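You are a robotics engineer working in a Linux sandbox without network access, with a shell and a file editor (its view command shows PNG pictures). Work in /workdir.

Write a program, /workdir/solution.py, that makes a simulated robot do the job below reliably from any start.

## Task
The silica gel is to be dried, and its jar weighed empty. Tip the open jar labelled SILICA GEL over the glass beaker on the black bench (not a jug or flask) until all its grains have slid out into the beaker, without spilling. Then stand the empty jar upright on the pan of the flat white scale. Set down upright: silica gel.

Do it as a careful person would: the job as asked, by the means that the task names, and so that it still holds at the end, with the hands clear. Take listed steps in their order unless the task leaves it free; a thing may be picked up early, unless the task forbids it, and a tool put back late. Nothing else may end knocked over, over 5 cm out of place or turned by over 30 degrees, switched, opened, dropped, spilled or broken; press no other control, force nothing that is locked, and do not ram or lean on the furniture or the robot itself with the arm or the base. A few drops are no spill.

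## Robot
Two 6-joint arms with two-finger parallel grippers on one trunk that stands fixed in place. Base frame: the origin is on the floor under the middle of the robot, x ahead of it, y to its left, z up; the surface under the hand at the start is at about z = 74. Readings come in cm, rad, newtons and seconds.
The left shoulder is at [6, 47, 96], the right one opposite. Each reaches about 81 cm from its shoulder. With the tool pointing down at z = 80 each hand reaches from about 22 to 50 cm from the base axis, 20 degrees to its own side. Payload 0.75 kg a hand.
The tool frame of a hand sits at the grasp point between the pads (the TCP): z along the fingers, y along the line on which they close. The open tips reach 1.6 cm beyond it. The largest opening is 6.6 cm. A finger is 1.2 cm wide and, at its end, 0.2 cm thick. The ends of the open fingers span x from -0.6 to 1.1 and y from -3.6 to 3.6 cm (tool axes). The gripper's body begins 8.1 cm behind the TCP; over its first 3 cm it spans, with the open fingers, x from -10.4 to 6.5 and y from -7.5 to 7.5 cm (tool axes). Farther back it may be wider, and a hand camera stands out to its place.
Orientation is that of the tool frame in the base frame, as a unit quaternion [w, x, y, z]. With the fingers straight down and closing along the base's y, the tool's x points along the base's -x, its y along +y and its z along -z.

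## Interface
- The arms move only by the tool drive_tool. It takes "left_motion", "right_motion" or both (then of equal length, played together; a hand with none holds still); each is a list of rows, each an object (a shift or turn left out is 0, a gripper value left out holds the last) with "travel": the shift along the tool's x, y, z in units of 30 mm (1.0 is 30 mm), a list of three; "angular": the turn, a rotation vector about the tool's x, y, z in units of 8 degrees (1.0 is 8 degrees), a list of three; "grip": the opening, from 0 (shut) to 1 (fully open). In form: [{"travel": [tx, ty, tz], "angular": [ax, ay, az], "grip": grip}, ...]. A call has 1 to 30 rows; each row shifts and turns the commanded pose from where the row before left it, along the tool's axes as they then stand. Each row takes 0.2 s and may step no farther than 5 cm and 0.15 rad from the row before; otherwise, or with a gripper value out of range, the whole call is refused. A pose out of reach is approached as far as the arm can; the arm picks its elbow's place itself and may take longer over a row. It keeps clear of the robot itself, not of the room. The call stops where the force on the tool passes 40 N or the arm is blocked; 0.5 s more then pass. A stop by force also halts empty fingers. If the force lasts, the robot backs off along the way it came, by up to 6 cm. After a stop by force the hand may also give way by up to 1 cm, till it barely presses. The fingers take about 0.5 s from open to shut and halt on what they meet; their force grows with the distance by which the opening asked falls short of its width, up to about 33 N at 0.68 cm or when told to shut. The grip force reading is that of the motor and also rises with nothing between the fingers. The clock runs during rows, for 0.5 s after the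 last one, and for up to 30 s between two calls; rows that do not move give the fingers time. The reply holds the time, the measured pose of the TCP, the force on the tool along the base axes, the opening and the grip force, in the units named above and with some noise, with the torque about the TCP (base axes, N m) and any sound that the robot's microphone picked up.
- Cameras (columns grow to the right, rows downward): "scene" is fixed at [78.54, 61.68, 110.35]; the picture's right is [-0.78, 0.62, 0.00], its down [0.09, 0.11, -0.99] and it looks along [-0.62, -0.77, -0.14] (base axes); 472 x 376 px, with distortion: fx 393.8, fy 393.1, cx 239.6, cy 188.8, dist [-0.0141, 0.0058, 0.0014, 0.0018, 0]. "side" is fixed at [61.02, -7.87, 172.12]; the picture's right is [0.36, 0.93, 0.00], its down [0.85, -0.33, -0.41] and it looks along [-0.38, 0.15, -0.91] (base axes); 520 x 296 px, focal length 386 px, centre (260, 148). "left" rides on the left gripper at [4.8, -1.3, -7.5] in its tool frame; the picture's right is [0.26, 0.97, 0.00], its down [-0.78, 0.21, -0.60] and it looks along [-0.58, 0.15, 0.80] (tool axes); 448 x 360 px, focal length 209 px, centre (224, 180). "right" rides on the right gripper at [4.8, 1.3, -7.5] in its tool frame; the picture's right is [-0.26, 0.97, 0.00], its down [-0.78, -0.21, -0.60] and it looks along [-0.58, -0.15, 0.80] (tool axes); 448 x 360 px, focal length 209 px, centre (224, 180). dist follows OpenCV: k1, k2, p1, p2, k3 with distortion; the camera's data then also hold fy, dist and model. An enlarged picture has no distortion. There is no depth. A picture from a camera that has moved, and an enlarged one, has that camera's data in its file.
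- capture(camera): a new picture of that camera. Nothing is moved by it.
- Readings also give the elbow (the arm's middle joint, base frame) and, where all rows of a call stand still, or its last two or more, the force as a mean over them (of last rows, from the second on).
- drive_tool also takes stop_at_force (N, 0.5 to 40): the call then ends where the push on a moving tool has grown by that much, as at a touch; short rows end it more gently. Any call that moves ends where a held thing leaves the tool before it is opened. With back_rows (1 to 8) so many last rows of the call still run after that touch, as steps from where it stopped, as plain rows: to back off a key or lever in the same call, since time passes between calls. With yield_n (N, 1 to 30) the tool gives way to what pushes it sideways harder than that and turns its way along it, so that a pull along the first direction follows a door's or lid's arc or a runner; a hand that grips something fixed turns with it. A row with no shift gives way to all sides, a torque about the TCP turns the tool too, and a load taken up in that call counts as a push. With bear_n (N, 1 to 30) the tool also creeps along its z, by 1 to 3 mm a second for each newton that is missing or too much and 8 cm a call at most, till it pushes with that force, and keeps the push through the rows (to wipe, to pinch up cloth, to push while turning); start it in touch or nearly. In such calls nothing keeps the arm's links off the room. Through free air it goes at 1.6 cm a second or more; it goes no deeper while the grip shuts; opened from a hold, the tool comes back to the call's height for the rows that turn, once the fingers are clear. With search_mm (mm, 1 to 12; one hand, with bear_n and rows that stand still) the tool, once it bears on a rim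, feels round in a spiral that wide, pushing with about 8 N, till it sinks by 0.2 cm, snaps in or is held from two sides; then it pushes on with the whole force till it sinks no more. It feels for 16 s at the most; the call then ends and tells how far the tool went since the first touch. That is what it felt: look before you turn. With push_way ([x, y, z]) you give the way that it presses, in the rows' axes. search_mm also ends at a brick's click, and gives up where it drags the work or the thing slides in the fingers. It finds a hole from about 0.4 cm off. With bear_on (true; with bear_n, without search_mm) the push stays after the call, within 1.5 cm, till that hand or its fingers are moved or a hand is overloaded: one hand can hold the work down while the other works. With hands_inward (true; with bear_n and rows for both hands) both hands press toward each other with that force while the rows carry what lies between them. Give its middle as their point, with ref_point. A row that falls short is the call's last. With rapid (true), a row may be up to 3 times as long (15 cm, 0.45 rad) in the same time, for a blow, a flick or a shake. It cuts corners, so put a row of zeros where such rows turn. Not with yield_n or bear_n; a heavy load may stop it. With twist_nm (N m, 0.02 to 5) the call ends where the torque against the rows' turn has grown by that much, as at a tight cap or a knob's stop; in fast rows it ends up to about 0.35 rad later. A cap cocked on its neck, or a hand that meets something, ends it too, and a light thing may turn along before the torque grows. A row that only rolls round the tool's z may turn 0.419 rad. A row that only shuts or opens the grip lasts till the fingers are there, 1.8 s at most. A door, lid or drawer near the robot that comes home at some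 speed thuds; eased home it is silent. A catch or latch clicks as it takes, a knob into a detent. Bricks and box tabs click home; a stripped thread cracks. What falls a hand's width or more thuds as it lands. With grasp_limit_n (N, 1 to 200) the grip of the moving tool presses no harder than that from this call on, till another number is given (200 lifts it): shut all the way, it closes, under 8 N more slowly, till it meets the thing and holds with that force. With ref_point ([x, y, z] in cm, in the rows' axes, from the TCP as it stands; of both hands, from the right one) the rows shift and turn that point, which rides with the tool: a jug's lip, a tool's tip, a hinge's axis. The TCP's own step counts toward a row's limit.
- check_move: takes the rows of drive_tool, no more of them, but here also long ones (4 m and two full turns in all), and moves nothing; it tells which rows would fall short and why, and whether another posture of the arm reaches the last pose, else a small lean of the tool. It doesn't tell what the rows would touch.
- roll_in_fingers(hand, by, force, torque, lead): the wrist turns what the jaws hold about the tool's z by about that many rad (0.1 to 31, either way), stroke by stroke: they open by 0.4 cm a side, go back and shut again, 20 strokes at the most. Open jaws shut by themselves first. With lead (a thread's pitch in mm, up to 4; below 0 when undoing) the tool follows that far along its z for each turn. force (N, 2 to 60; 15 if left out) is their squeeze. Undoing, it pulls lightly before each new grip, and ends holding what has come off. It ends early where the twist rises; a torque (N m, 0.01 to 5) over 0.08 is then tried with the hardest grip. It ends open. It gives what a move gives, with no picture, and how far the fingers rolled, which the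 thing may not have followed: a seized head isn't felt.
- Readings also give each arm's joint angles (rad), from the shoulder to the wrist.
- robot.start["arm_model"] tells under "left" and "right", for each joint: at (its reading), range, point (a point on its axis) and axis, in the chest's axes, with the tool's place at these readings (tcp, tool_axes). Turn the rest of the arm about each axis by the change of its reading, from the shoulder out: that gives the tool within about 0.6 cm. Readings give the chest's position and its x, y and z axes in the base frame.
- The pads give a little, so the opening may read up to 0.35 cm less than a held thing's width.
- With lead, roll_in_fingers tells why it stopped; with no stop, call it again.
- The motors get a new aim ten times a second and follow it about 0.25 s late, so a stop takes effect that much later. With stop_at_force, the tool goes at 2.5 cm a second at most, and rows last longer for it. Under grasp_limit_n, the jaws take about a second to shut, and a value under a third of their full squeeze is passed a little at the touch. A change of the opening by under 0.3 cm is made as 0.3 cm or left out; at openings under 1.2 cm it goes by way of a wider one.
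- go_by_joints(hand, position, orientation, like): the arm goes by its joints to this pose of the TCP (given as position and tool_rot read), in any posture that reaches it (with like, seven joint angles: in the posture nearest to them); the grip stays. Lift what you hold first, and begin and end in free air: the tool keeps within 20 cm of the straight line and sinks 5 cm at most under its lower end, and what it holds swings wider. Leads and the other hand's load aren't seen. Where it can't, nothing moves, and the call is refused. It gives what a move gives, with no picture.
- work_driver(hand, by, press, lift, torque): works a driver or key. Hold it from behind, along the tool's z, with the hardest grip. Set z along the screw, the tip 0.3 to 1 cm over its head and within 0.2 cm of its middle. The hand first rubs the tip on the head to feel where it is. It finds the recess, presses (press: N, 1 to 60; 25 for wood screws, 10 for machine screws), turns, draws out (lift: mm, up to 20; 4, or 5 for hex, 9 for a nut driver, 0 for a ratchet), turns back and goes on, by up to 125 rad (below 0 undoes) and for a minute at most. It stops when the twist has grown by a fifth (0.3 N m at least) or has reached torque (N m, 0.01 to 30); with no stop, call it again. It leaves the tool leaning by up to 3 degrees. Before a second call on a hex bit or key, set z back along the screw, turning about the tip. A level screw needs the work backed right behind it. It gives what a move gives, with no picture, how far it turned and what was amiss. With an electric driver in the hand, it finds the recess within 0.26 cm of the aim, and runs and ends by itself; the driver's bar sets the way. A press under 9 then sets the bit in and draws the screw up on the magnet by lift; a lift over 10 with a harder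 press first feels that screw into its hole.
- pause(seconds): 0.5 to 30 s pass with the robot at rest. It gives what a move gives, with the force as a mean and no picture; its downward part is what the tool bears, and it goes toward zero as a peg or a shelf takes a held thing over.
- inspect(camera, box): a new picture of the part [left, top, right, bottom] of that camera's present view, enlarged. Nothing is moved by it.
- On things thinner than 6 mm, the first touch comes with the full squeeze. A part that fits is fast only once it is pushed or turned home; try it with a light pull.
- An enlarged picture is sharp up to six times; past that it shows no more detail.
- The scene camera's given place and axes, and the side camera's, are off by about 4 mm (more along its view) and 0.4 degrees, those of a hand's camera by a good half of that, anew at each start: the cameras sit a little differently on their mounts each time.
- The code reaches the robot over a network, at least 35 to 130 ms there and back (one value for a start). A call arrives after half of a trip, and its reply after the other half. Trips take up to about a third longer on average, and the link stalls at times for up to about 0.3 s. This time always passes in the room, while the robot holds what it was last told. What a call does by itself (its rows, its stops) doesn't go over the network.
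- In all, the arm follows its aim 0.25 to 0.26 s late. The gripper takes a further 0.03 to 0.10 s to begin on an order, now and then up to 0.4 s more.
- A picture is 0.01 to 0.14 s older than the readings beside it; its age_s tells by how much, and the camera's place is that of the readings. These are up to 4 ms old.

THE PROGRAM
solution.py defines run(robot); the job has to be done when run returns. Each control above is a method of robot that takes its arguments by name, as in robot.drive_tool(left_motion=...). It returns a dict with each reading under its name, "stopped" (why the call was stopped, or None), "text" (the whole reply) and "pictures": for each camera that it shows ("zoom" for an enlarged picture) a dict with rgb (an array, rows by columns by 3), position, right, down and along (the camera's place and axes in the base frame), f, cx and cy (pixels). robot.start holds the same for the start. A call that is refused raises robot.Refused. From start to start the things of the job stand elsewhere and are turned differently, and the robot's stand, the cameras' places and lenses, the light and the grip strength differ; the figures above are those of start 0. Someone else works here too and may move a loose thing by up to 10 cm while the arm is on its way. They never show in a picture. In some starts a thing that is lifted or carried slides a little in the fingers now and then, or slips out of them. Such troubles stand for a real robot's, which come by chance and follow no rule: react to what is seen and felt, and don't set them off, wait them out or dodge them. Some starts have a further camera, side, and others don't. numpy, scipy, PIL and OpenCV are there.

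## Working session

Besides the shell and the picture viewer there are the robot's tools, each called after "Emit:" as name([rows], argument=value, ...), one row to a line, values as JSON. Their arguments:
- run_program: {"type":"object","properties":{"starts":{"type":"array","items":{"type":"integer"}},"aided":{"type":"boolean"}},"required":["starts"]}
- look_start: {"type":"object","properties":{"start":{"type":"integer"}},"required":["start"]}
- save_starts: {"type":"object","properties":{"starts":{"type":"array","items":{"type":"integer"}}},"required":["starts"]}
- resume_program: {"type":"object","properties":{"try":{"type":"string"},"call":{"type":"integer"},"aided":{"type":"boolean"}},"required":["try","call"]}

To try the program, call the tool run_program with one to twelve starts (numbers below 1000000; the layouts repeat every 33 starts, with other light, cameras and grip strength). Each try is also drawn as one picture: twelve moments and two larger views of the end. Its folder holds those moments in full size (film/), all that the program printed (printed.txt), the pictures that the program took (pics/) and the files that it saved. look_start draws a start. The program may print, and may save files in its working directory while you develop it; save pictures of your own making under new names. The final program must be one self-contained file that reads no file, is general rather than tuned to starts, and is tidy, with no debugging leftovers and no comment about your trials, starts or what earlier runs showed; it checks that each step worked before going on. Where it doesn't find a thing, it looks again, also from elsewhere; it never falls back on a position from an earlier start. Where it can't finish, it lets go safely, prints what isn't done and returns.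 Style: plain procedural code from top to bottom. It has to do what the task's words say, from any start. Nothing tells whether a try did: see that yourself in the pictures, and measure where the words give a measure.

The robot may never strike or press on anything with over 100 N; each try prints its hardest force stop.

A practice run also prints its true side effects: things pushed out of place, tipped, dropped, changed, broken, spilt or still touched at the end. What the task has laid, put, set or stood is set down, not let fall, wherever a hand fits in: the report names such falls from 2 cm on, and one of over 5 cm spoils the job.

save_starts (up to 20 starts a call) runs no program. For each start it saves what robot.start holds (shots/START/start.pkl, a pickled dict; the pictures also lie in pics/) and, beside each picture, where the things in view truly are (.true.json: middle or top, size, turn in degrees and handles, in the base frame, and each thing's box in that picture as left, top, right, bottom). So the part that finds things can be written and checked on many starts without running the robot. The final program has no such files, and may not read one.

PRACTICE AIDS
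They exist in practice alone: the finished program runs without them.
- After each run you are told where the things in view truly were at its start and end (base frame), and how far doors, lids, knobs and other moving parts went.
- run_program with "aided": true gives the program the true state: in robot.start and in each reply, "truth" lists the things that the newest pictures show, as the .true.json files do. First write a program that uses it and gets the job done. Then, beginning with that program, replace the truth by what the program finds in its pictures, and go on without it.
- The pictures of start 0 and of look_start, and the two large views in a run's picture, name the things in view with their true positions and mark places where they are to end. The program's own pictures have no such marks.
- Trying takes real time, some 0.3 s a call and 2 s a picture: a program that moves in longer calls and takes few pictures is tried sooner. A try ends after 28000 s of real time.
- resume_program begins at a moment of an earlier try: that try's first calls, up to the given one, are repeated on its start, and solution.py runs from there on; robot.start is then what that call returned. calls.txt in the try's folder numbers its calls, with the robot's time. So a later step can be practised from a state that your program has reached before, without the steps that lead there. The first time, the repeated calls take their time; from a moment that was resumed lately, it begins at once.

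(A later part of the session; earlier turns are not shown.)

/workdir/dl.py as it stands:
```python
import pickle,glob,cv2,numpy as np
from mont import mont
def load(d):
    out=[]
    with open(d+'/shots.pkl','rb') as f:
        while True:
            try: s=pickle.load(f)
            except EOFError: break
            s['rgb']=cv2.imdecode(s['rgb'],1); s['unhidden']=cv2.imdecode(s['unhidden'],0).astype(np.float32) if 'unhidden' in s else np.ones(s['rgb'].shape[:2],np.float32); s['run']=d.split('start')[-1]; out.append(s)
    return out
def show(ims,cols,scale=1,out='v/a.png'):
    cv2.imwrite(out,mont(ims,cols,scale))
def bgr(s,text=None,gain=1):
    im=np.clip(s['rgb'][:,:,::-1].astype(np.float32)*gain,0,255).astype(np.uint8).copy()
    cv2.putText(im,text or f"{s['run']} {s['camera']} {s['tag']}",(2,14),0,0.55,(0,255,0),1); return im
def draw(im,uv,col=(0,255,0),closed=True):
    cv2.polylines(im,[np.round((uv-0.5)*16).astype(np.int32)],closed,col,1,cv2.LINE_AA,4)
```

```bash
cd /workdir; cat src/c_camera.py src/d_vision.py src/e_bench.py
```

```text
# ---------------------------------------------------------------- cameras

def camera_axes(picture):
    return np.array([picture["right"], picture["down"], picture["along"]], float).T


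def placed(world, shot):
    """The shot with its camera where it truly is, as far as the errors of mount and joints are known."""
    name = shot["camera"]
    error = world["state"][SLOT[name + " camera"]]
    place, axes = shot["read place"] + shot["read axes"] @ error[:3], shot["read axes"] @ turned(error[3:])
    if name in HANDS:
        read_place, read_axes = forward(name, shot["joints"])
        true_place, true_axes = pose(world["arms"][name], shot["joints"])
        turn = true_axes @ read_axes.T
        place, axes = true_place + turn @ (place - read_place), turn @ axes
    return dict(shot, place=place, axes=axes)


def as_shot(world, name, picture):
    shot = {key: picture[key] for key in ("rgb", "f", "cx", "cy")}
    shot.update({"camera": name, "read place": np.array(picture["position"], float), "read axes": camera_axes(picture),
                 "joints": world["arms"][name]["joints"] if name in HANDS else None})
    return placed(world, shot)


def project(shot, points):
    local = (points - shot["place"]) @ shot["axes"]
    return local[..., :2] / np.maximum(local[..., 2:], 0.5) * shot["f"] + [shot["cx"], shot["cy"]]


def depth(shot, point):
    return (point - shot["place"]) @ shot["axes"][:, 2]


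def whole_view(world, name):
    """The camera's present view, without taking a picture."""
    first = world["first shots"][name]
    if name not in HANDS:
        return placed(world, first)
    joints = world["arms"][name]["joints"]
    (first_place, first_axes), (place, axes) = forward(name, first["joints"]), forward(name, joints)
    turn = axes @ first_axes.T
    return placed(world, {**first, "joints": joints, "read axes": turn @ first["read axes"],
                          "read place": place + turn @ (first["read place"] - first_place)})


def unhidden(world, shot, point):
    """A mask of the picture: 0 where an arm or the held jar may hide things at the depth of this point, else 1."""
    parts = []
    for hand, arm in world["arms"].items():
        place, axes = pose(arm)
        if hand != shot["camera"]:
            parts += [place + (CUBE * [x1 - x0, 2 * w, z1 - z0] + [x0 + x1, 0, z0 + z1]) / 2 @ axes.T
                      for x0, x1, w, z0, z1 in HAND_BOXES]
            parts += [np.vstack([end + 3.2 * CUBE, arm["elbow"] + 3.2 * CUBE])
                      for end in (place - HAND_LENGTH * axes[:, 2], SHOULDER[hand])]
    if world["holder"]:
        ring, axis = expected(world, "held")
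        outline = (-0.3, JAR_RADIUS), (RING_HEIGHT - 0.8, JAR_RADIUS), (JAR_HEIGHT + 0.3, MOUTH_RADIUS)
        parts.append(np.vstack([circle(ring + (height - RING_HEIGHT) * axis, radius + 0.3, axis, 24)
                                for height, radius in outline]))
    mask = np.ones(shot["rgb"].shape[:2], np.float32)
    for points in parts:
        if 1 < depth(shot, points).min() < depth(shot, point) + RIM_RADIUS:
            cv2.fillConvexPoly(mask, cv2.convexHull(project(shot, points).astype(np.int32)), 0)
    return mask


def zoom(world, name, box, middle):
    shot = as_shot(world, name, world["robot"].inspect(camera=name, box=box)["pictures"]["zoom"])
    return dict(shot, box=box, unhidden=unhidden(world, shot, middle))


def look(world, name, middle, radius, axis=UP, thickness=1.5):
    """An enlarged picture of a disc in the room, or None if this camera doesn't have it in view."""
    view = whole_view(world, name)
    if depth(view, middle) < 3:
        return None
    size = np.array(view["rgb"].shape[1::-1])
    pixels = project(view, np.vstack([circle(middle + k * axis, radius, axis, 24) for k in (-thickness, thickness)]))
    low, high = np.clip(pixels.min(0), 0, size), np.clip(pixels.max(0), 0, size)
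    if (high - low).min() < max(12, 3.5 * view["f"] / depth(view, middle)):
        return None
    return zoom(world, name, [int(v) for v in (*low, *high)], middle)


# ---------------------------------------------------------------- finding circles in a picture

def blurred(image, sigma):
    return cv2.GaussianBlur(image, (0, 0), max(sigma, 0.6))


def sample(image, pixels):
    return map_coordinates(image, [pixels[..., 1] - 0.5, pixels[..., 0] - 0.5], order=1)


def log_grey(shot):
    return np.log(shot["rgb"].astype(np.float32).mean(2) + 25)


def blueness(shot):
    """How blue each pixel is once the colour cast is taken out: 0 for grey, about 0.5 for the ring."""
    colour = blurred(shot["rgb"].astype(np.float32), 0.8) + 1
    lit = colour[(colour.min(2) > 20) & (colour.max(2) < 245)][::7]
    if len(lit) > 100:
        colour = colour / np.median(lit / lit.mean(1, keepdims=True), 0).astype(np.float32)
    return (colour[..., 2] - colour[..., 0]) / (colour[..., 2] + colour[..., 0] + 12)


def ring_in_view(shot, middle, axis):
    """Which points of the ring are not behind the jar's own glass."""
    points = circle(middle, RING_RADIUS, axis)
    rays = shot["place"] - points
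    rays /= np.linalg.norm(rays, axis=1, keepdims=True)
    way = points[:, None] + rays[:, None] * np.linspace(0.2, 6, 24)[:, None] - middle
    height = way @ axis
    out = np.linalg.norm(way - height[..., None] * axis, axis=2)
    inside = (height < JAR_HEIGHT - RING_HEIGHT) & (out < np.interp(height, [-0.85, -0.27], [JAR_RADIUS, MOUTH_RADIUS]))
    return ~inside.any(1)


def candidates(shot, middle, axis, across, along):
    """Places to try: a disc round the middle, on a few levels along the axis."""
    step = max(0.25, across / 55)
    first = unit(np.cross(axis, [0.3, 0.5, 0.81]))
    a, b = np.mgrid[-across:across + 0.01:step, -across:across + 0.01:step]
    disc = (a[..., None] * first + b[..., None] * np.cross(axis, first))[np.hypot(a, b) <= across]
    count = int(along / max(0.25, 0.035 * abs((shot["place"] - middle) @ axis)) + 0.5)
    return [middle + disc + level * axis for level in (np.linspace(-along, along, 2 * count + 1) if count else [0])]


def best_candidate(levels, score):
    scores = [score(level) for level in levels]
    k = int(np.argmax([s.max() for s in scores]))
    return levels[k][scores[k].argmax()]


def find_ring(shot, middle, axis, normal, across, along):
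    """Middle and axis of the jar's ring near an expected place, with how well it fits (0 to 1), or None."""
    blue = blueness(shot)
    scale = shot["f"] / depth(shot, middle)
    mask = np.clip((blue - 0.06) / 0.12, 0, 1)
    line = blurred(mask, 0.12 * scale) - blurred(mask, 0.6 * scale)
    outline = circle(ZERO, RING_RADIUS, axis)[ring_in_view(shot, middle, axis)][::2]
    if len(outline) < 5:
        return None
    start = best_candidate(candidates(shot, middle, normal, across, along),
                           lambda places: sample(line, project(shot, places[:, None] + outline)).mean(1))
    fit, reach = np.r_[start, ZERO], max(across, along)
    # Where the picture is dark, a finger may hide the ring.
    grey = shot["rgb"].max(2)
    open_view = np.where(grey < 0.45 * np.percentile(grey, 95), 0.2, 1.0)
    for blur in (0.3, 0.15, 0.08):
        points = circle(fit[:3], RING_RADIUS, turned(fit[3:]) @ axis)
        if depth(shot, points).min() < 1:
            return None
        scale = shot["f"] / depth(shot, fit[:3])
        width, soft = 0.14 * shot["f"] / depth(shot, points), np.hypot(blur * scale, 1.0)
        strength = np.where(ring_in_view(shot, fit[:3], turned(fit[3:]) @ axis), 1.0, 0.25)
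        band = np.zeros(blue.shape, np.uint8)
        cv2.polylines(band, [project(shot, points).astype(np.int32)], True, 1, int((0.6 + 4 * blur) * scale) + 3)
        rows, columns = np.nonzero(band)
        skip = max(1, len(rows) // 1200)
        rows, columns = rows[::skip], columns[::skip]
        values = blue[rows, columns]
        if (values > 0.12).sum() < 20:
            return None
        seen = blurred(np.clip(1.6 * blue / np.median(values[values > 0.12]) - 0.3, 0, 1), blur * scale)[rows, columns]

        def misfit(x):
            ends = project(shot, circle(x[:3], RING_RADIUS, turned(x[3:]) @ axis))
            edge = np.roll(ends, -1, 0) - ends
            dx, dy = columns[:, None] + 0.5 - ends[:, 0], rows[:, None] + 0.5 - ends[:, 1]
            part = np.clip((dx * edge[:, 0] + dy * edge[:, 1]) / (edge ** 2).sum(1), 0, 1)
            gap = np.hypot(dx - part * edge[:, 0], dy - part * edge[:, 1]) - width
            drawn = 0
            for level in np.unique(strength):
                nearest = np.where(strength == level, gap, np.inf).argmin(1)
                near = gap[np.arange(len(gap)), nearest]
                drawn = np.maximum(drawn, level * (ndtr(-near / soft) - ndtr((-near - 2 * width[nearest]) / soft)))
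            return (drawn - seen) * np.where(drawn > seen, open_view[rows, columns], 1)

        fit = least_squares(lambda x: np.r_[misfit(x) * 30 / np.sqrt(len(rows)), x[3:] / 0.12,
                                            (x[:3] - middle) / (0.45 * reach)],
                            fit, x_scale=[1, 1, 1, 0.2, 0.2, 0.2], max_nfev=12, ftol=1e-4).x
    return fit[:3], turned(fit[3:]) @ axis, 1 - (misfit(fit) ** 2).sum() / (seen ** 2).sum()


def label_light(shot, ring, axis):
    """How light (0 to 1) the picture is where the label of a jar with this ring would be."""
    grey = shot["rgb"].astype(np.float32).mean(2)
    label = np.vstack([circle(ring - below * axis, MOUTH_RADIUS, axis, 24) for below in (2.5, 3.3, 4.1)])
    return sample(grey, project(shot, label)).mean() / (np.percentile(grey, 99) + 1)


def edge_field(shot, scale, reach):
    """Two images that give, at twice its angle, how clearly each pixel lies on a line or an edge."""
    grey = blurred(log_grey(shot), 0.035 * scale)
    dy, dx = np.gradient(grey)
    xx, yy, xy = (blurred(image, max(1.0, reach * scale)) for image in (dx * dx, dy * dy, dx * dy))
    total = xx + yy + 3 * np.percentile(xx + yy, 35) + 1e-6
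    return shot["unhidden"] * (xx - yy) / total, shot["unhidden"] * 2 * xy / total


def along_edges(shot, field, points):
    """For each point of closed curves, how well an edge in the picture runs along them (-1 to 1)."""
    pixels = project(shot, points)
    way = np.roll(pixels, -1, -2) - np.roll(pixels, 1, -2)
    dx, dy = way[..., 0], way[..., 1]
    agreement = sample(field[0], pixels) * (dy * dy - dx * dx) - sample(field[1], pixels) * 2 * dx * dy
    return agreement / (dx * dx + dy * dy + 1e-9)


def rim_score(shot, field, points):
    """How well closed curves follow edges (up to 1); hidden stretches count against a curve only in part."""
    shown = sample(shot["unhidden"], project(shot, points)).mean(-1)
    return along_edges(shot, field, points).mean(-1) / (0.35 + 0.65 * shown)


def find_rim(shot, middle, axis, across, along, jar):
    """Middle and axis of the beaker's rim near an expected place, with how much of it shows (0 to 1)."""
    scale = shot["f"] / depth(shot, middle)
    field = edge_field(shot, scale, 0.14)
    outline = circle(ZERO, RIM_RADIUS, axis, 36)
    start = best_candidate(candidates(shot, middle, axis, across, along),
                           lambda places: rim_score(shot, field, places[:, None] + outline)
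                           - (np.linalg.norm(places[:, :2] - jar, axis=1) < 5.5))
    fit = np.r_[start, ZERO]
    grey = log_grey(shot)
    for reach in (0.45, 0.3):
        scale = shot["f"] / max(depth(shot, fit[:3]), 3)
        pixels = project(shot, circle(fit[:3], RIM_RADIUS, turned(fit[3:]) @ axis, 144))
        normal = (np.roll(pixels, -1, 0) - np.roll(pixels, 1, 0)) @ [[0, 1], [-1, 0]]
        normal /= np.linalg.norm(normal, axis=1, keepdims=True) + 1e-9
        steps = np.linspace(-reach, reach, 25) * scale
        strip = sample(grey, pixels[:, None] + normal[:, None] * steps[:, None])
        strip = sum(np.roll(strip, k, 0) for k in range(-2, 3))
        energy = np.gradient(strip, axis=1) ** 2 * np.hanning(27)[1:-1] + 1e-9
        marks = pixels + normal * ((energy @ steps) / energy.sum(1))[:, None]
        weight = np.clip(along_edges(shot, field, circle(fit[:3], RIM_RADIUS, turned(fit[3:]) @ axis, 144)), 0.02, 1)

        def misfit(x):
            off = ((project(shot, circle(x[:3], RIM_RADIUS, turned(x[3:]) @ axis, 144)) - marks) * normal).sum(1)
            return np.r_[off * weight / scale / 0.2, x[3:] / 0.04, (x[:3] - start) / (0.1 * depth(shot, start))]

        fit = least_squares(misfit, fit, x_scale=[1, 1, 1, 0.2, 0.2, 0.2], loss="soft_l1", f_scale=0.4, max_nfev=15).x
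    axis = turned(fit[3:]) @ axis
    return fit[:3], axis, rim_score(shot, field, circle(fit[:3], RIM_RADIUS, axis, 144))


def grain_area(shots, foot, axis, aside):
    """The area in cm2 of fine pattern at the held jar's foot that two pictures of the hand's camera share.

    Grains stay with the jar while the room behind its glass shifts, and they have edges in all directions.
    """
    step, margin = 0.025, 16
    height, width = np.mgrid[-1.2:1.8:step, -2.8:2.8:step]
    pixels = project(shots[0], foot + height[..., None] * axis + width[..., None] * aside)
    inside = np.zeros(shots[0]["rgb"].shape[:2], np.float32)
    heap = np.vstack([circle(foot + level * axis, JAR_RADIUS - 0.6, axis) for level in (0.3, 1.4)])
    cv2.fillConvexPoly(inside, cv2.convexHull(project(shots[0], heap).astype(np.int32)), 1)
    inside = sample(cv2.erode(inside, np.ones((15, 15)), borderValue=0), pixels)
    edges = [np.dstack(np.gradient(blurred(sample(log_grey(shot), pixels), 1.5))) for shot in shots]
    first, second = (edge / np.maximum(1, np.linalg.norm(edge, axis=2, keepdims=True) / 0.015) for edge in edges)
    first = (first * inside[..., None])[margin:-margin, margin:-margin]
    column, row = cv2.minMaxLoc(cv2.matchTemplate(second, first, cv2.TM_CCORR))[3]
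    second = second[row:row + first.shape[0], column:column + first.shape[1]]
    shared = np.linalg.norm(first - second, axis=2) < 0.25 * np.linalg.norm(first + second, axis=2)
    dy, dx = shared * np.moveaxis(first + second, 2, 0) / 2
    xx, yy, xy = (blurred(image, 6) for image in (dx * dx, dy * dy, dx * dy))
    weakest = (xx + yy) / 2 - np.hypot((xx - yy) / 2, xy)
    return (weakest > 0.004 ** 2).sum() * step ** 2


# ---------------------------------------------------------------- the scale and what else lies on the bench

def white_from_above(shot, height):
    """The picture laid onto a level plane: 1 where it is white, 0 where dark, nan where it shows nothing of it."""
    grey = shot["rgb"].astype(np.float32).mean(2)
    white = np.where(shot["unhidden"] > 0, np.clip((grey / np.percentile(grey, 99) - 0.4) / 0.25, 0, 1), np.nan)
    pixels = project(shot, np.dstack([*MAP, np.full_like(MAP[0], BENCH + height)]))
    return map_coordinates(white, [pixels[..., 1] - 0.5, pixels[..., 0] - 0.5], order=1, cval=np.nan)


def from_scale(x, y, middle, yaw):
    """How far places lie outside the scale's outline (below 0: inside), and how far along it."""
    along = (x - middle[0]) * np.cos(yaw) + (y - middle[1]) * np.sin(yaw)
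    across = (y - middle[1]) * np.cos(yaw) - (x - middle[0]) * np.sin(yaw)
    a, b = abs(along) - SCALE_LENGTH / 2 + 2, abs(across) - SCALE_WIDTH / 2 + 2
    return np.hypot(np.maximum(a, 0), np.maximum(b, 0)) + np.minimum(np.maximum(a, b), 0) - 2, along


def mean_under(image, seen, weights):
    """For each place of the map, the weighted mean of what is seen round it."""
    total, share = (cv2.filter2D(layer.astype(np.float32), -1, weights / weights.sum(), borderType=cv2.BORDER_CONSTANT)
                    for layer in (image, seen))
    return total / (0.2 + 0.8 * share)


def find_scale(shots):
    """The scale as a white plate with dark round it: middle, yaw away from its display, fit (0 to 1), and
    a map of how white the bench is."""
    tops = np.array([white_from_above(shot, SCALE_HEIGHT) for shot in shots])
    rounds = np.where(np.isnan(tops), np.nan, np.fmin(tops, [white_from_above(shot, 0) for shot in shots]))
    views = (~np.isnan(tops)).sum(0)
    top, beside = (np.nansum(maps, 0) / np.maximum(views, 1) for maps in (tops, rounds))
    x, y = np.mgrid[-16:16.1:MAP_STEP, -16:16.1:MAP_STEP]
    best = (-np.inf,)
    for yaw in rad(np.arange(-90, 90, 3)):
        out = from_scale(x, y, ZERO, yaw)[0]
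        inner, outer = np.exp(-((out + 0.8) / 0.6) ** 2) + 0.15 * (out < -1), np.exp(-((out - 0.8) / 0.6) ** 2)
        score = mean_under(top, views > 0, inner) - mean_under(beside, views > 0, outer)
        score[MAP[0] > SCALE_FARTHEST] = -1
        k = score.argmax()
        best = max(best, (score.flat[k], MAP[0].flat[k], MAP[1].flat[k], yaw))
    fit, middle, yaw = best[0], np.array(best[1:3]), best[3]
    out, along = from_scale(*MAP, middle, yaw)
    dark = (1 - np.nan_to_num(tops).max(0)) * (views > 0) * (out < -1.5)
    return middle, yaw + np.pi * (dark[along > 6].sum() > dark[along < -6].sum()), fit, top


def locate_scale(world, cameras):
    """Find the scale anew. Gives a map of how white the bench is, or None if no scale shows."""
    shots = [shot for shot in (look(world, name, above((36, -8), 0), 36) for name in cameras) if shot]
    for shot in shots: keep(shot, 'bench')  # dev
    if not shots:
        return None
    middle, yaw, fit, white = find_scale(shots)
    note('scale', middle, np.degrees(yaw), fit, 'true', DEV['truth'].get('bench scale', {}).get('centre'))  # dev
    if fit < 0.4:
        return None
    if "scale" in world and np.cos(yaw - world["scale"][1]) < 0:
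        yaw -= np.pi
    world["scale"] = middle, yaw
    return white


def map_bench(world, cameras):
    """Find the scale, and take whatever else is white for something in the way."""
    white = locate_scale(world, cameras)
    if white is None:
        return False
    clutter = (white > 0.6) & (from_scale(*MAP, *world["scale"])[0] > 1.5)
    for thing in ("jar", "beaker"):
        place = world["state"][SLOT[thing]]
        clutter &= np.hypot(MAP[0] - place[0], MAP[1] - place[1]) > 4.6
    world["room"] = MAP_STEP * distance_transform_edt(cv2.erode(clutter.astype(np.uint8), np.ones((2, 2))) == 0)
    np.save('room%d.npy' % DEV['t'], world["room"])  # dev
    return True


def pan_middle(world):
    middle, yaw = world["scale"]
    return middle + PAN_SHIFT * np.array([np.cos(yaw), np.sin(yaw)])


def floor_at(world, place):
    """Height over the bench of what a thing stands on there."""
    return SCALE_HEIGHT if "scale" in world and from_scale(*place[:2], *world["scale"])[0] < 0 else 0.0


def clearance(world, points):
    """The least distance of these points from the bench, the robot's platform and the things."""
    x, y, height = points[:, 0], points[:, 1], points[:, 2] - BENCH
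    cells = [(x - MAP[0][0, 0]) / MAP_STEP, (y - MAP[1][0, 0]) / MAP_STEP]
    from_beaker = np.linalg.norm(points[:, :2] - world["state"][SLOT["beaker"]], axis=1)
    blocks = [(x - PLATFORM_EDGE, PLATFORM_TOP - BENCH),
              (from_scale(x, y, *world["scale"])[0] - 1.0, SCALE_HEIGHT),
              (map_coordinates(world["room"], cells, order=1, mode="nearest"), CLUTTER_HEIGHT),
              (from_beaker - RIM_RADIUS - 0.8, RIM_HEIGHT + 0.4)]
    gaps = [np.hypot(np.maximum(beside, 0), np.maximum(height - top, 0)).min() for beside, top in blocks]
    return min(height.min(), *gaps)


def hand_clearance(world, arm, joints):
    place, axes = pose(arm, joints)
    return clearance(world, place + HAND_POINTS @ axes.T)
```

```bash
cd /workdir; cat src/f_track.py src/dev_note.py; cat final.sh build.sh
```

```text
# ---------------------------------------------------------------- keeping track of the things

def make_world(robot):
    state = np.zeros(len(FIRST_SPREAD))
    world = {"robot": robot, "state": state, "spread": np.diag(FIRST_SPREAD ** 2), "holder": None, "found": set(),
             "way back": None, "misses": {}, "pours": 0, "empty": False,
             "arms": {hand: {"hand": hand, "offset": state[SLOT[hand]], "way": np.ones(6), "practised": False,
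                             "lag": np.array([JOINT_FRICTION, -JOINT_FRICTION]) - JOINT_SAG} for hand in HANDS}}
    read(world, robot.start)
    for arm in world["arms"].values():
        arm["aim"] = arm["joints"]
    pictures = robot.start["pictures"]
    world["cameras"] = [name for name in ("side", "scene", "right", "left") if name in pictures]
    scenario(); world["cameras"] = [name for name in world["cameras"] if name not in DEV['hide']]  # dev
    world["first shots"] = {name: as_shot(world, name, pictures[name]) for name in world["cameras"]}
    return world


def others(world, arm):
    return [name for name in world["cameras"] if name != arm["hand"]]


def in_hand(world):
    """The held jar in tool axes: the middle of its ring, its axis and its pitch."""
    x, y, z, pitch, lean = world["state"][SLOT["held"]]
    return np.array([x, y, z]), unit(np.array([-np.cos(pitch), lean, -np.sin(pitch)])), pitch


def place_of(world, thing):
    """The middle of the foot of the standing jar or beaker; of the fallen jar, the middle of its body."""
    place = world["state"][SLOT[thing]]
    return above(place, 0 if thing == "beaker" else floor_at(world, place) + JAR_RADIUS * (thing == "fallen"))


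def expected(world, thing):
    """Middle and axis of the circle by which the thing is known."""
    if thing == "held":
        (place, axes), (ring, axis, _) = pose(world["holder"]), in_hand(world)
        return place + axes @ ring, axes @ axis
    if thing == "fallen":
        axis = about(2, world["state"][SLOT[thing]][2])[:, 0]
        return place_of(world, thing) + (RING_HEIGHT - GRIP_HEIGHT) * axis, axis
    return place_of(world, thing) + UP * (RIM_HEIGHT if thing == "beaker" else RING_HEIGHT), UP


def in_camera(world, shot, thing):
    shot, (middle, axis) = placed(world, shot), expected(world, thing)
    return (middle - shot["place"]) @ shot["axes"], axis @ shot["axes"]


def slopes(world, function):
    """A function's value at the present estimate, and its derivatives by each estimated number."""
    value, columns = function(), []
    for k in range(len(world["state"])):
        world["state"][k] += 1e-5
        columns.append((function() - value) / 1e-5)
        world["state"][k] -= 1e-5
    return value, np.array(columns).T


def misfit_of(world, sighting):
    """By how many of its own standard errors a sighting differs from the estimate."""
    (middle, axis), seen = in_camera(world, sighting["shot"], sighting["thing"]), sighting["middle"]
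    far = np.linalg.norm(seen)
    aside = 0.1 + 0.003 * far if sighting["shot"]["camera"] in HANDS else 0.05 + 0.0012 * far
    if sighting["thing"] == "beaker":
        away, lean, rough = 0.1 + 0.025 * far, 0.1, 1 + 10 * max(0.0, 0.7 - sighting["fit"])
    else:
        away, lean = max(0.45, 0.12 + 0.012 * far), 0.07 if far < 14 else 0.045
        rough = 1 + 8 * max(0.0, 0.88 - sighting["fit"])
    return np.r_[(unit(middle) * far - seen) / aside, (np.linalg.norm(middle) - far) / away,
                 (axis - sighting["axis"]) / lean] / rough


def surprise(world, sighting):
    error, slope = slopes(world, lambda: misfit_of(world, sighting))
    return error @ np.linalg.solve(slope @ world["spread"] @ slope.T + np.eye(len(error)), error)


def take_in(world, sighting):
    """One update of an iterated Kalman filter."""
    state, spread, before = world["state"], world["spread"], world["state"].copy()
    for _ in range(2):
        error, slope = slopes(world, lambda: misfit_of(world, sighting))
        gain = spread @ slope.T @ np.linalg.inv(slope @ spread @ slope.T + np.eye(len(error)))
        state[:] = before - gain @ (error + slope @ (before - state))
    spread -= gain @ slope @ spread
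    spread[:] = (spread + spread.T) / 2


def loosen(world, thing, values):
    """Set a thing's place, and forget how well it was known. A held jar may slide along its axis most of all."""
    slot = SLOT[thing]
    world["state"][slot] = values
    world["spread"][slot], world["spread"][:, slot] = 0, 0
    world["spread"][slot, slot] = np.diag(FIRST_SPREAD[slot] ** 2)
    if thing == "held":
        slide = np.r_[2 * in_hand(world)[1], 0, 0]
        world["spread"][slot, slot] += np.outer(slide, slide)


def sight(world, name, thing, least_reach=2.5):
    """Look for the thing round its expected place with one camera."""
    view, (middle, axis) = whole_view(world, name), expected(world, thing)
    slope = view["axes"] @ slopes(world, lambda: in_camera(world, view, thing)[0])[1]
    normal = axis if thing == "held" else UP
    doubt, flat = slope @ world["spread"] @ slope.T, np.eye(3) - np.outer(normal, normal)
    across = max(least_reach, min(10.0, 1.5 + 2.2 * np.sqrt(np.linalg.eigvalsh(flat @ doubt @ flat)[-1])))
    along = min(6.0, 0.2 + 2.2 * np.sqrt(normal @ doubt @ normal))
    shot = look(world, name, middle, across + 3, normal, max(3.5 if thing == "fallen" else 1.5, 0.7 * along))
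    if shot is None:
        return None
    if thing == "beaker":
        jar = world["state"][SLOT["jar"]] if "jar" in world["found"] else np.full(2, np.inf)
        found = find_rim(shot, middle, axis, across, along, jar)
    else:
        found = find_ring(shot, middle, axis, normal, across, along)
    keep(shot, thing, found=found, middle=middle, axis=axis, across=across, along=along, holder=bool(world['holder']))  # dev
    if found is None or found[2] < (0.5 if thing == "beaker" else 0.65) or found[1] @ axis < 0.85:
        note('   ', name, thing, 'nothing', found[2] if found else None, across, along)  # dev
        return None
    middle, axis, fit = found
    # A ring seen from the side doesn't tell on which side of it the jar lies; the white label does.
    if thing == "fallen":
        fit -= 0.5 * max(0.0, 0.55 - label_light(shot, middle, axis))
    return {"shot": shot, "thing": thing, "fit": fit, "place": middle,
            "middle": (middle - shot["place"]) @ shot["axes"], "axis": axis @ shot["axes"]}


def observe(world, thing, cameras):
    """Look at the thing where it should be, and improve all estimates. Gives the summed fit of the views
    that agree, which is over 1 only for two views or more, and 0 if the thing isn't there."""
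    sightings = [sighting for sighting in (sight(world, name, thing) for name in cameras) if sighting]
    for sighting in sightings:
        sighting["surprise"] = surprise(world, sighting)
    support = 0.0
    if sum(s["fit"] * np.sign(SURPRISE - s["surprise"]) for s in sightings) > 0:
        for sighting in sorted(sightings, key=lambda s: s["surprise"] - 20 * s["fit"]):
            note('   ', sighting['shot']['camera'], thing, 'fit', sighting['fit'], 'surprise', surprise(world, sighting), sighting['place'])  # dev
            if surprise(world, sighting) < SURPRISE:
                take_in(world, sighting)
                support += sighting["fit"]
    elif sightings: note('  SURPRISED', thing, [(s['shot']['camera'], round(s['fit'], 2), round(s['surprise']), s['place']) for s in sightings])  # dev
    report(world, thing, support)  # dev
    return support


def best_guess(world, thing, guesses, cameras, least, enough):
    """Try guesses at the thing's place. The one that most views agree on wins, if their summed fit is over least."""
    before = best = (least, world["state"].copy(), world["spread"].copy())
    for guess in guesses:
        loosen(world, thing, guess)
        support = observe(world, thing, cameras)
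        if support > best[0]:
            best = (support, world["state"].copy(), world["spread"].copy())
        world["state"][:], world["spread"][:] = before[1:]
        if best[0] > enough:
            break
    world["state"][:], world["spread"][:] = best[1:]
    return best is not before


def glimpses(world, thing, patches, cameras):
    """Places on these patches of the bench where a single camera seems to see the thing."""
    for patch in patches:
        for name in cameras:
            loosen(world, thing, patch)
            sighting = sight(world, name, thing, PATCH_RADIUS)
            if sighting:
                yield np.r_[patch[:2] + (sighting["place"] - expected(world, thing)[0])[:2], patch[2:]]


def locate(world, thing, cameras):
    """Confirm where the jar or the beaker stands, or search round its last place and, with empty hands, all over
    the bench. A new place takes two views, or one clear view of a jar that was seen before."""
    if thing in world["found"] and observe(world, thing, cameras) > 0:
        return True
    last = [world["state"][SLOT[thing]].copy()] if world["state"][SLOT[thing]].any() else []
    note('  SEARCH', thing)  # dev
    guesses = glimpses(world, thing, last + ([] if world["holder"] else PATCHES), cameras)
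    if not best_guess(world, thing, guesses, cameras, 0.85 if thing == "jar" and last else 1.0, 1.6):
        return False
    world["found"].add(thing)
    return True


def locate_fallen(world, cameras):
    """Confirm how the jar lies on its side, or search for it in all headings round the place where it last was."""
    if "fallen" in world["found"] and observe(world, "fallen", cameras) > 0:
        return True
    last = world["state"][SLOT["jar"]].copy()
    patches = [np.r_[last, heading] for heading in rad(np.arange(0, 360, 36)) if last.any()]
    if not best_guess(world, "fallen", glimpses(world, "fallen", patches, cameras), cameras, 1.4, np.inf):
        return False
    print("The jar has fallen over.")
    loosen(world, "jar", place_of(world, "fallen")[:2])
    world["found"] = world["found"] - {"jar"} | {"fallen"}
    return True


def beaker_stays(world, cameras, stage):
    """Whether the beaker is still where it was. If it doesn't show, the step is to be begun anew with a better
    look; a beaker that then again doesn't show at that stage and place is merely hidden."""
    before = place_of(world, "beaker")
    if locate(world, "beaker", cameras):
        return np.linalg.norm(place_of(world, "beaker") - before) < MOVED
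    last_miss, world["misses"][stage] = world["misses"].get(stage, np.inf), before
    note('  MISS', stage)  # dev
    return np.linalg.norm(before - last_miss) < MOVED


def measure_hold(world):
    """Find how the jar sits in the hand: much as before, or slid down to its neck and tilted."""
    ring, axis, pitch = in_hand(world)
    slid = [np.r_[ring - (ring @ axis + 0.5) * axis, pitch + turn, 0] for turn in (0.35, 0, -0.35)]
    return best_guess(world, "held", [world["state"][SLOT["held"]].copy()] + slid, world["cameras"], 0.8, 0.9)


import pickle, time
np.set_printoptions(precision=2, suppress=True, linewidth=220)
DEV = {'log': None, 'truth': {}, 'shots': [], 't': 0}
def note(*a, quiet=False, reply=None):
    if reply is not None:
        DEV['t'] = reply['time_s']; DEV['reply'] = reply
        for t in reply.get('truth') or []: DEV['truth'][t['name']] = t
        if not a[2] and not a[3]: return
    if DEV['log'] is None: DEV['log'] = open('log.txt', 'w')
    print('%5.1f' % DEV['t'], *[round(float(x), 2) if isinstance(x, (float, np.floating)) else x for x in a], file=DEV['log'], flush=True)
def keep(shot, tag, **k):
    if shot is None: return
    s = dict(shot, tag=tag, t=DEV['t'], truth=dict(DEV['truth']), **k); s['rgb'] = cv2.imencode('.png', s['rgb'])[1]
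    s['unhidden'] = cv2.imencode('.png', s['unhidden'].astype(np.uint8))[1]
    with open('shots.pkl', 'ab') as f: pickle.dump(s, f)
DEV['hide'] = []
def report(world, thing, good):
    m, a = expected(world, thing); t = DEV['truth'].get('lab beaker' if thing == 'beaker' else 'silica gel jar')
    c = m - a * (4.75 if thing == 'beaker' else 3.05)
    if thing == 'fallen': note('  heading', np.degrees(world['state'][47]))
    note('  =', thing, good, c, 'tilt %.0f' % np.degrees(np.arccos(a[2])), *(('ERR', c - t['centre'], 'tilt', t['tilt']) if t else ()), *(('in hand', world['state'][40:43], np.degrees(world['state'][43:45])) if thing == 'held' else ()))
DEV['fake'] = None
def scenario():
    import os
    if 'fk' not in DEV:
        DEV['fk'] = {}
        if DEV['fake']:
            for k in range(1000):
                try: os.mkdir('/tmp/scen/%d' % k); break
                except FileExistsError: pass
            DEV['fk'] = dict(DEV['fake'][k % len(DEV['fake'])]); note('SCENARIO', DEV['fk']); print('SCENARIO', DEV['fk'])
            DEV['hide'] = DEV['fk'].get('hide', DEV['hide'])
    return DEV['fk']
def fake(world, stage, arm=None, way=None):
    if stage not in scenario(): return False
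    thing, d = DEV['fk'].pop(stage); note('FAKE', stage, thing, d)
    if thing == 'neck':
        set_grip(world, arm, 1); settle(world, arm, on_the_way(arm, way, 0, d)); set_grip(world, arm, 0); note('gap', arm['gap'])
    elif thing == 'lay': return lay(world, arm, *d)
    elif thing == 'scale': world['scale'] = (world['scale'][0] + d, world['scale'][1] + 0.2)
    elif thing: world['state'][SLOT[thing]] += d
    return True

def lay(world, arm, dx, dy, turn, drop=0.2):
    place = world['state'][SLOT['jar']] + [dx, dy]; pitch = in_hand(world)[2]
    for more in (0, 15, -15, 30, -30, 45, -45, 60, -60, 90, -90):
        h = heading_to(arm['hand'], place) + np.pi + rad(turn + more); axis = about(2, h)[:, 0]
        way = {'thing': 'fallen', 'place': above(place, 3), 'axis': axis, 'axes': tool_axes(h + np.pi, np.pi / 2 - pitch, np.pi)}
        path = [on_the_way(arm, way, *p) for p in WAY_IN + [(0, 6)]]
        up = posture(arm, way['place'] + 6 * axis + 18 * UP, pitch)
        if any(q is None for q in path + [up]) or abs(np.diff(path, axis=0)).max() > 1 or min(hand_clearance(world, arm, q) for q in path) < 0.6: continue
        if max(tilt_of(pose(arm, q)[1] @ (axis @ way['axes'])) for q in np.linspace(path[0], up, 10)) < rad(98): break
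    else:
        note('CANNOT LAY'); return False
    note('LAY', place, np.degrees(h))
    glide(world, arm, [up, path[0]], 1.2, 0.1); follow(world, arm, way, [(0, 6), (0, 2)]); settle(world, arm, on_the_way(arm, way, 0, drop))
    set_grip(world, arm, 1); follow(world, arm, way, [(0, 6), WAY_IN[0]])
    world['holder'] = None; loosen(world, 'jar', place + [4, -3]); return True
cd /workdir; cat src/a_head.py src/b_motion.py src/c_camera.py src/d_vision.py src/e_bench.py src/f_track.py src/g_job.py | grep -v '# dev$' | cat -s | python3 -c "
import sys,re
s=sys.stdin.read()
s=re.sub(r'\n\n(def |# -----)',r'\n\n\n\1',s)
s=re.sub(r'(# -----[^\n]*)\n\n\ndef ',r'\1\n\ndef ',s)
open('solution.py','w').write(s.rstrip()+'\n')"
python3 -c "import ast;ast.parse(open('solution.py').read())"; wc -l solution.py; md5sum solution.py
cd /workdir; cat src/a_head.py src/dev_note.py src/b_motion.py src/c_camera.py src/d_vision.py src/e_bench.py src/f_track.py src/g_job.py > solution.py
[ -n "$1" ] && echo "$1" >> solution.py
python3 -m pyflakes solution.py 2>/dev/null; python3 -c "import ast;ast.parse(open('solution.py').read())"
```

```bash
cd /workdir; grep -n -E "LAY|heading|fallen|beaker|scale|SEARCH" runs/029_start172713/log.txt | grep -v "fit\b" | tail -60 | cut -c1-170; cat runs/029_start172713/printed.txt; cat t10.py
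```

```text
123: 69.1   heading 21.31
124: 69.1   = fallen 2.45 [38.4   5.46 77.  ] tilt 90 ERR [-6.5  -2.14  0.  ] tilt 90
129: 69.1   heading 22.31
130: 69.1   = fallen 3.23 [38.41  6.09 77.  ] tilt 90 ERR [-6.49 -1.51  0.  ] tilt 90
131: 69.1     side fallen nothing 0.6 16.0 1.16
132: 69.1     scene fallen nothing None 16.0 0.63
133: 69.1     right fallen nothing 0.24 16.0 0.62
134: 69.1     left fallen nothing 0.49 16.0 2.18
135: 69.1     side fallen nothing 0.37 16.0 1.16
136: 69.1     scene fallen nothing 0.46 16.0 0.62
137: 69.1     right fallen nothing 0.05 16.0 0.61
138: 69.1     left fallen nothing 0.39 16.0 2.12
139: 69.1     side fallen nothing 0.55 16.0 1.16
140: 69.1     scene fallen nothing 0.46 16.0 0.62
141: 69.1     side fallen nothing 0.56 8.78 1.17
142: 69.1     scene fallen nothing -0.02 8.78 0.62
143: 69.1     right fallen nothing 0.31 8.79 0.62
144: 69.1     left fallen nothing 0.48 9.03 1.98
145: 69.1   heading 144.0
146: 69.1   = fallen 0.0 [44.62  4.62 77.  ] tilt 90 ERR [-0.28 -2.98  0.  ] tilt 90
147: 69.1     left fallen nothing 0.54 16.0 2.1
152: 69.1   heading 197.71
153: 69.1   = fallen 2.84 [44.14  8.19 77.  ] tilt 90 ERR [-0.76  0.59  0.  ] tilt 90
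158: 69.1   heading 196.48
159: 69.1   = fallen 2.73 [44.35  7.53 77.  ] tilt 90 ERR [-0.55 -0.07  0.  ] tilt 90
164: 69.1   heading 196.25
165: 69.1   = fallen 2.75 [44.36  7.57 77.  ] tilt 90 ERR [-0.54 -0.03  0.  ] tilt 90
170: 69.1   heading 196.45
171: 69.1   = fallen 2.73 [44.47  7.3  77.  ] tilt 90 ERR [-0.43 -0.3   0.  ] tilt 90
176: 69.1   heading 200.72
177: 69.1   = fallen 3.75 [43.94  9.06 77.  ] tilt 90 ERR [-0.96  1.46  0.  ] tilt 90
182: 69.1   heading 200.77
183: 69.1   = fallen 1.79 [43.97  8.12 77.  ] tilt 90 ERR [-0.93  0.52  0.  ] tilt 90
188: 69.1   heading 201.57
189: 69.1   = fallen 3.76 [44.03  8.76 77.  ] tilt 90 ERR [-0.87  1.16  0.  ] tilt 90
194: 69.1   heading 201.4
195: 69.1   = fallen 3.77 [44.17  8.45 77.  ] tilt 90 ERR [-0.73  0.85  0.  ] tilt 90
196: 69.1     side fallen nothing -0.2 16.0 1.16
197: 69.1     scene fallen nothing 0.64 16.0 0.62
198: 69.1     side fallen nothing None 8.77 1.18
199: 69.1     scene fallen nothing None 8.76 0.64
200: 69.1     right fallen nothing 0.27 8.78 0.76
201: 69.1     left fallen nothing None 9.15 2.16
202: 69.1   heading 252.0
203: 69.1   = fallen 0.0 [37.05 -3.34 77.  ] tilt 90 ERR [ -7.85 -10.94   0.  ] tilt 90
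204: 69.1     left fallen nothing 0.58 16.0 2.26
205: 69.1     side fallen nothing 0.47 16.0 1.16
206: 69.1     scene fallen nothing 0.49 16.0 0.62
207: 69.1     right fallen nothing 0.57 16.0 0.65
208: 69.1     left fallen nothing 0.22 16.0 2.31
209: 69.1     side fallen nothing 0.52 16.0 1.16
210: 69.1     scene fallen nothing 0.34 16.0 0.63
211: 69.1     side fallen nothing 0.48 8.78 1.17
212: 69.1     scene fallen nothing -0.37 8.78 0.62
213: 69.1     left fallen nothing 0.61 9.03 1.99
215: 69.1   heading 348.18
216: 69.1   = fallen 0.62 [38.88  5.95 77.  ] tilt 90 ERR [-6.02 -1.65  0.  ] tilt 90
217: 69.1     left fallen nothing 0.63 16.0 2.33
222: 69.1   = beaker 3.11 [42.42 17.52 78.75] tilt 0 ERR [-0.68  0.12  0.05] tilt 0
223: 69.1 scale [ 30.  -16.5] 0.0 0.72 true [30.5, -17.0, 74.9]
SCENARIO {'topple': ('lay', (-4, 2, 50))}
The jar has fallen over.
Not done, as no hand gets at the jar. The gel is not poured; the jar is not on the scale.
from evplan import *
np.set_printoptions(precision=2,suppress=True,linewidth=200)
rad=np.radians; UP=M.UP
def joints_at(arm,place,axes,bent):
    q=M.inverse(arm['hand'],place,axes,bent)
    return q if q is not None and np.all((q>M.JOINT_LOW)&(q<M.JOINT_HIGH)) else None
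def best(w,c,h,pitches,rolls,mode,bents):
    a=np.array([np.cos(h),np.sin(h),0]); why=set()
    for f in rolls:
        for arm in w['arms'].values():
            for p in pitches:
                axes=M.turned(a*rad(f))@M.tool_axes(h+np.pi,np.pi/2-rad(p),np.pi)
                for bent in bents:
                    tw=M.unit((M.SHOULDER[arm['hand']]-c)*[1,1,0])
                    if mode==0: pts=[c+up*UP+back*a for back,up in M.WAY_IN]
                    elif mode==1: pts=[c+up*UP for back,up in M.WAY_IN]
                    else: pts=[c+up*UP+tw*0.6*max(0,up-6) for back,up in M.WAY_IN]
                    path=[joints_at(arm,t,axes,bent) for t in pts]
                    if any(q is None for q in path) or abs(np.diff(path,axis=0)).max()>1: continue
                    room=min(M.hand_clearance(w,arm,q) for q in path)
                    if room<0.4: continue
                    up=M.posture(arm,pts[0]+2*UP,rad(p),0)
                    if up is None: why.add('u'); continue
                    P=[M.pose(arm,q) for q in np.linspace(path[0],up,12)]
                    tilt=max(M.tilt_of(A@(a@axes)) for _,A in P); low=min(x[2] for x,_ in P)-74; hc=min(M.hand_clearance(w,arm,q) for q in np.linspace(path[0],up,12))
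                    if tilt>rad(100): why.add('t'); continue
                    if low<15 or hc<1.5: why.add('c'); continue
                    return arm['hand'][0] if bent>0 else arm['hand'][0].upper()
    return '.' if not why else {'u':'?','t':'/','c':'_'}[sorted(why)[-1]]
W={i:world_of(i)[0] for i in (0,8,10,14,30,3,12)}
for mode,bents in ((0,(1,-1)),(1,(1,-1)),(2,(1,-1)),(2,(1,))):
  tot=0;n=0
  for i,w in W.items():
    j=M.place_of(w,'jar'); rows=''
    for d in ((0,0),(-5,3)):
        c=j+[*d,3]; row=''
        if np.linalg.norm(c[:2]-w['state'][38:40])<8: continue
        for h in range(0,360,20):
            b=best(w,c,rad(h),(26,20,33),(0,12,-12,24,-24),mode,bents); row+=b; tot+=b.isalpha(); n+=1
        rows+=' %s %s'%(c[:2].round(),row)
    if mode==2: print(i,rows)
  print(mode,bents,tot/n)
```

```bash
cd /workdir; grep -n -E "LAY|heading|= fallen|= beaker|scale|SEARCH" runs/029_start145571/log.txt | tail -30 | cut -c1-170; cat runs/029_start145571/printed.txt; ls runs/029_start145571 runs/029_start172713
```

```text
87: 62.1   heading 16.0
88: 62.1   = fallen 0.76 [33.43 -7.35 77.  ] tilt 90 ERR [-6.07 -1.95  0.1 ] tilt 91
100: 62.1   heading 171.1
101: 62.1   = fallen 0.75 [39.25 -9.28 77.  ] tilt 90 ERR [-0.25 -3.88  0.1 ] tilt 91
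106: 62.1   heading 189.53
107: 62.1   = fallen 1.86 [39.16 -5.94 77.  ] tilt 90 ERR [-0.34 -0.54  0.1 ] tilt 91
111: 62.1   heading 189.36
112: 62.1   = fallen 1.85 [39.12 -5.79 77.  ] tilt 90 ERR [-0.38 -0.39  0.1 ] tilt 91
117: 62.1   heading 194.32
118: 62.1   = fallen 0.91 [39.31 -5.29 77.  ] tilt 90 ERR [-0.19  0.11  0.1 ] tilt 91
122: 62.1   heading 192.99
123: 62.1   = fallen 0.93 [39.24 -5.79 77.  ] tilt 90 ERR [-0.26 -0.39  0.1 ] tilt 91
135: 62.1   heading 351.57
136: 62.1   = fallen 0.71 [33.33 -8.03 77.  ] tilt 90 ERR [-6.17 -2.63  0.1 ] tilt 91
141: 62.1   = beaker 2.31 [45.24  2.2  78.75] tilt 0 ERR [-0.46 -0.3   0.05] tilt 0
142: 62.1 scale [ 30.5 -22. ] 0.0 0.62 true [30.5, -22.0, 74.9]
146: 98.8   heading 9.13
147: 98.8   = fallen 1.43 [33.13 -6.77 77.  ] tilt 90 ERR [-6.37 -1.37  0.1 ] tilt 91
151: 98.8   = beaker 2.28 [45.24  2.27 78.75] tilt 0 ERR [-0.46 -0.23  0.05] tilt 0
157:105.0   heading 9.83
158:105.0   = fallen 1.64 [33.13 -6.56 77.  ] tilt 90 ERR [-6.37 -1.16  0.1 ] tilt 91
161:105.0   = beaker 1.47 [45.25  2.29 78.75] tilt 0 ERR [-0.45 -0.21  0.05] tilt 0
166:108.4   heading 9.97
167:108.4   = fallen 1.61 [33.13 -6.56 77.  ] tilt 90 ERR [-6.37 -1.16  0.1 ] tilt 91
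170:108.4   = beaker 1.4 [45.25  2.27 78.75] tilt 0 ERR [-0.45 -0.23  0.05] tilt 0
174:124.3   SEARCH jar
189:124.3   heading 13.76
190:124.3   = fallen 2.31 [33.29 -6.96 77.  ] tilt 90 ERR [-7.21 -2.16  0.  ] tilt 90
194:124.3   = beaker 2.32 [45.21  2.17 78.75] tilt 0 ERR [-0.49 -0.33  0.05] tilt 0
195:124.3 scale [ 30.5 -22. ] 0.0 0.62 true [30.5, -22.0, 74.9]
SCENARIO {'topple': ('lay', (-3, 3, -40)), 'hide': ['side']}
The jar has fallen over.
Not done, as no hand gets at the jar. The gel is not poured; the jar is not on the scale.
runs/029_start145571:
calls.txt
film
film.png
log.txt
pics
printed.txt
room124.npy
room4.npy
room62.npy
shots.pkl
solution.py

runs/029_start172713:
calls.txt
film
film.png
log.txt
pics
printed.txt
room4.npy
room69.npy
shots.pkl
solution.py
```

```bash
cd /workdir; cat t11.py; cat evplan.py | head -40; ls -d runs/02[6789]*
```

```text
from evplan import *
from dl import *
np.set_printoptions(precision=2,suppress=True,linewidth=200)
ims=[]
for run,h in (('177240',196),('181743',32),('145571',259)):
    S=[s for s in load('runs/028_start'+run) if s['tag']=='fallen']; seen=set()
    for s in S[::-1]:
        key=(s['camera'],round(s['t']))
        if key in seen or s['across']<10: continue
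        seen.add(key)
        t=s['truth']['silica gel jar']; a=M.about(2,np.radians(h))[:,0]; c=np.array(t['centre'])-0.25*a; ring=c+3.3*a
        grey=s['rgb'].astype(np.float32).mean(2); grey/=np.percentile(grey,99); out=[]
        im=bgr(s,f"{run} {s['camera']} {s['t']}")
        for sg in (1,-1):
            P=np.vstack([M.circle(ring-sg*d*a,2.2,a,24) for d in (2.5,3.3,4.1)]); uv=M.project(s,P)
            out.append(M.sample(grey,uv).mean()); draw(im,uv,(0,255,0) if sg>0 else (0,0,255))
        print(run,key,np.array(out)); k=300/max(im.shape[:2]); ims.append(cv2.resize(im,None,fx=k,fy=k,interpolation=cv2.INTER_AREA))
show(ims,5)
import importlib.util,sys,pickle,json,glob,numpy as np,time
sp=importlib.util.spec_from_file_location('sol','solution.py'); M=importlib.util.module_from_spec(sp); sp.loader.exec_module(M)
class R: pass
def world_of(i):
    r=R(); r.start=pickle.load(open(f'shots/{i}/start.pkl','rb')); w=M.make_world(r)
    th={}
    for f in glob.glob(f'shots/{i}/pics/*.true.json'):
        for t in json.load(open(f))['things']: th[t['name']]=t
    w['state'][36:38]=th['silica gel jar']['centre'][:2]; w['state'][38:40]=th['lab beaker']['centre'][:2]
    w['scale']=np.array(th['bench scale']['centre'][:2]),0.0
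    tr=[t for n,t in th.items() if 'tray' in n]
    w['room']=np.full(M.MAP[0].shape,50.)
    for t in tr:
        c=t['centre']; y=np.radians(t['yaw']); dx=M.MAP[0]-c[0]; dy=M.MAP[1]-c[1]
        a=abs(dx*np.cos(y)+dy*np.sin(y))-t['size'][0]/2; b=abs(-dx*np.sin(y)+dy*np.cos(y))-t['size'][1]/2
        w['room']=np.minimum(w['room'],np.hypot(np.maximum(a,0),np.maximum(b,0)))
    return w,th
if __name__=='__main__':
  for i in range(33):
    w,th=world_of(i); t0=time.time()
    way=M.choose_grip(w,M.place_of(w,'jar'))
    print(i,'jar',w['state'][36:38],'beaker',w['state'][38:40],'scale',w['scale'][0],th['bench scale'].get('yaw'),way['arm']['hand'],np.degrees([way['pitch'],way['swerve']]),round(way['merit'],2),'ease L/R',[round(M.ease_after_grip(w,a,np.radians(26)),2) for a in w['arms'].values()],'pan L/R',[M.way_to_pan(w,a,np.radians(26),M.foot_at_grip(np.radians(26))) is not None for a in w['arms'].values()],round(time.time()-t0,1))
runs/026_start132014
runs/026_start136549
runs/026_start141052
runs/026_start145571
runs/026_start150091
runs/026_start154626
runs/026_start159126
runs/026_start163650
runs/026_start168185
runs/026_start172713
runs/026_start177240
runs/026_start181743
runs/027_start136549
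runs/027_start145571
runs/027_start168185
runs/028_start132014
runs/028_start145571
runs/028_start177240
runs/028_start181743
runs/029_start136549
runs/029_start145571
runs/029_start150091
runs/029_start159126
runs/029_start163650
runs/029_start172713
runs/029_start177240
runs/029_start31
```

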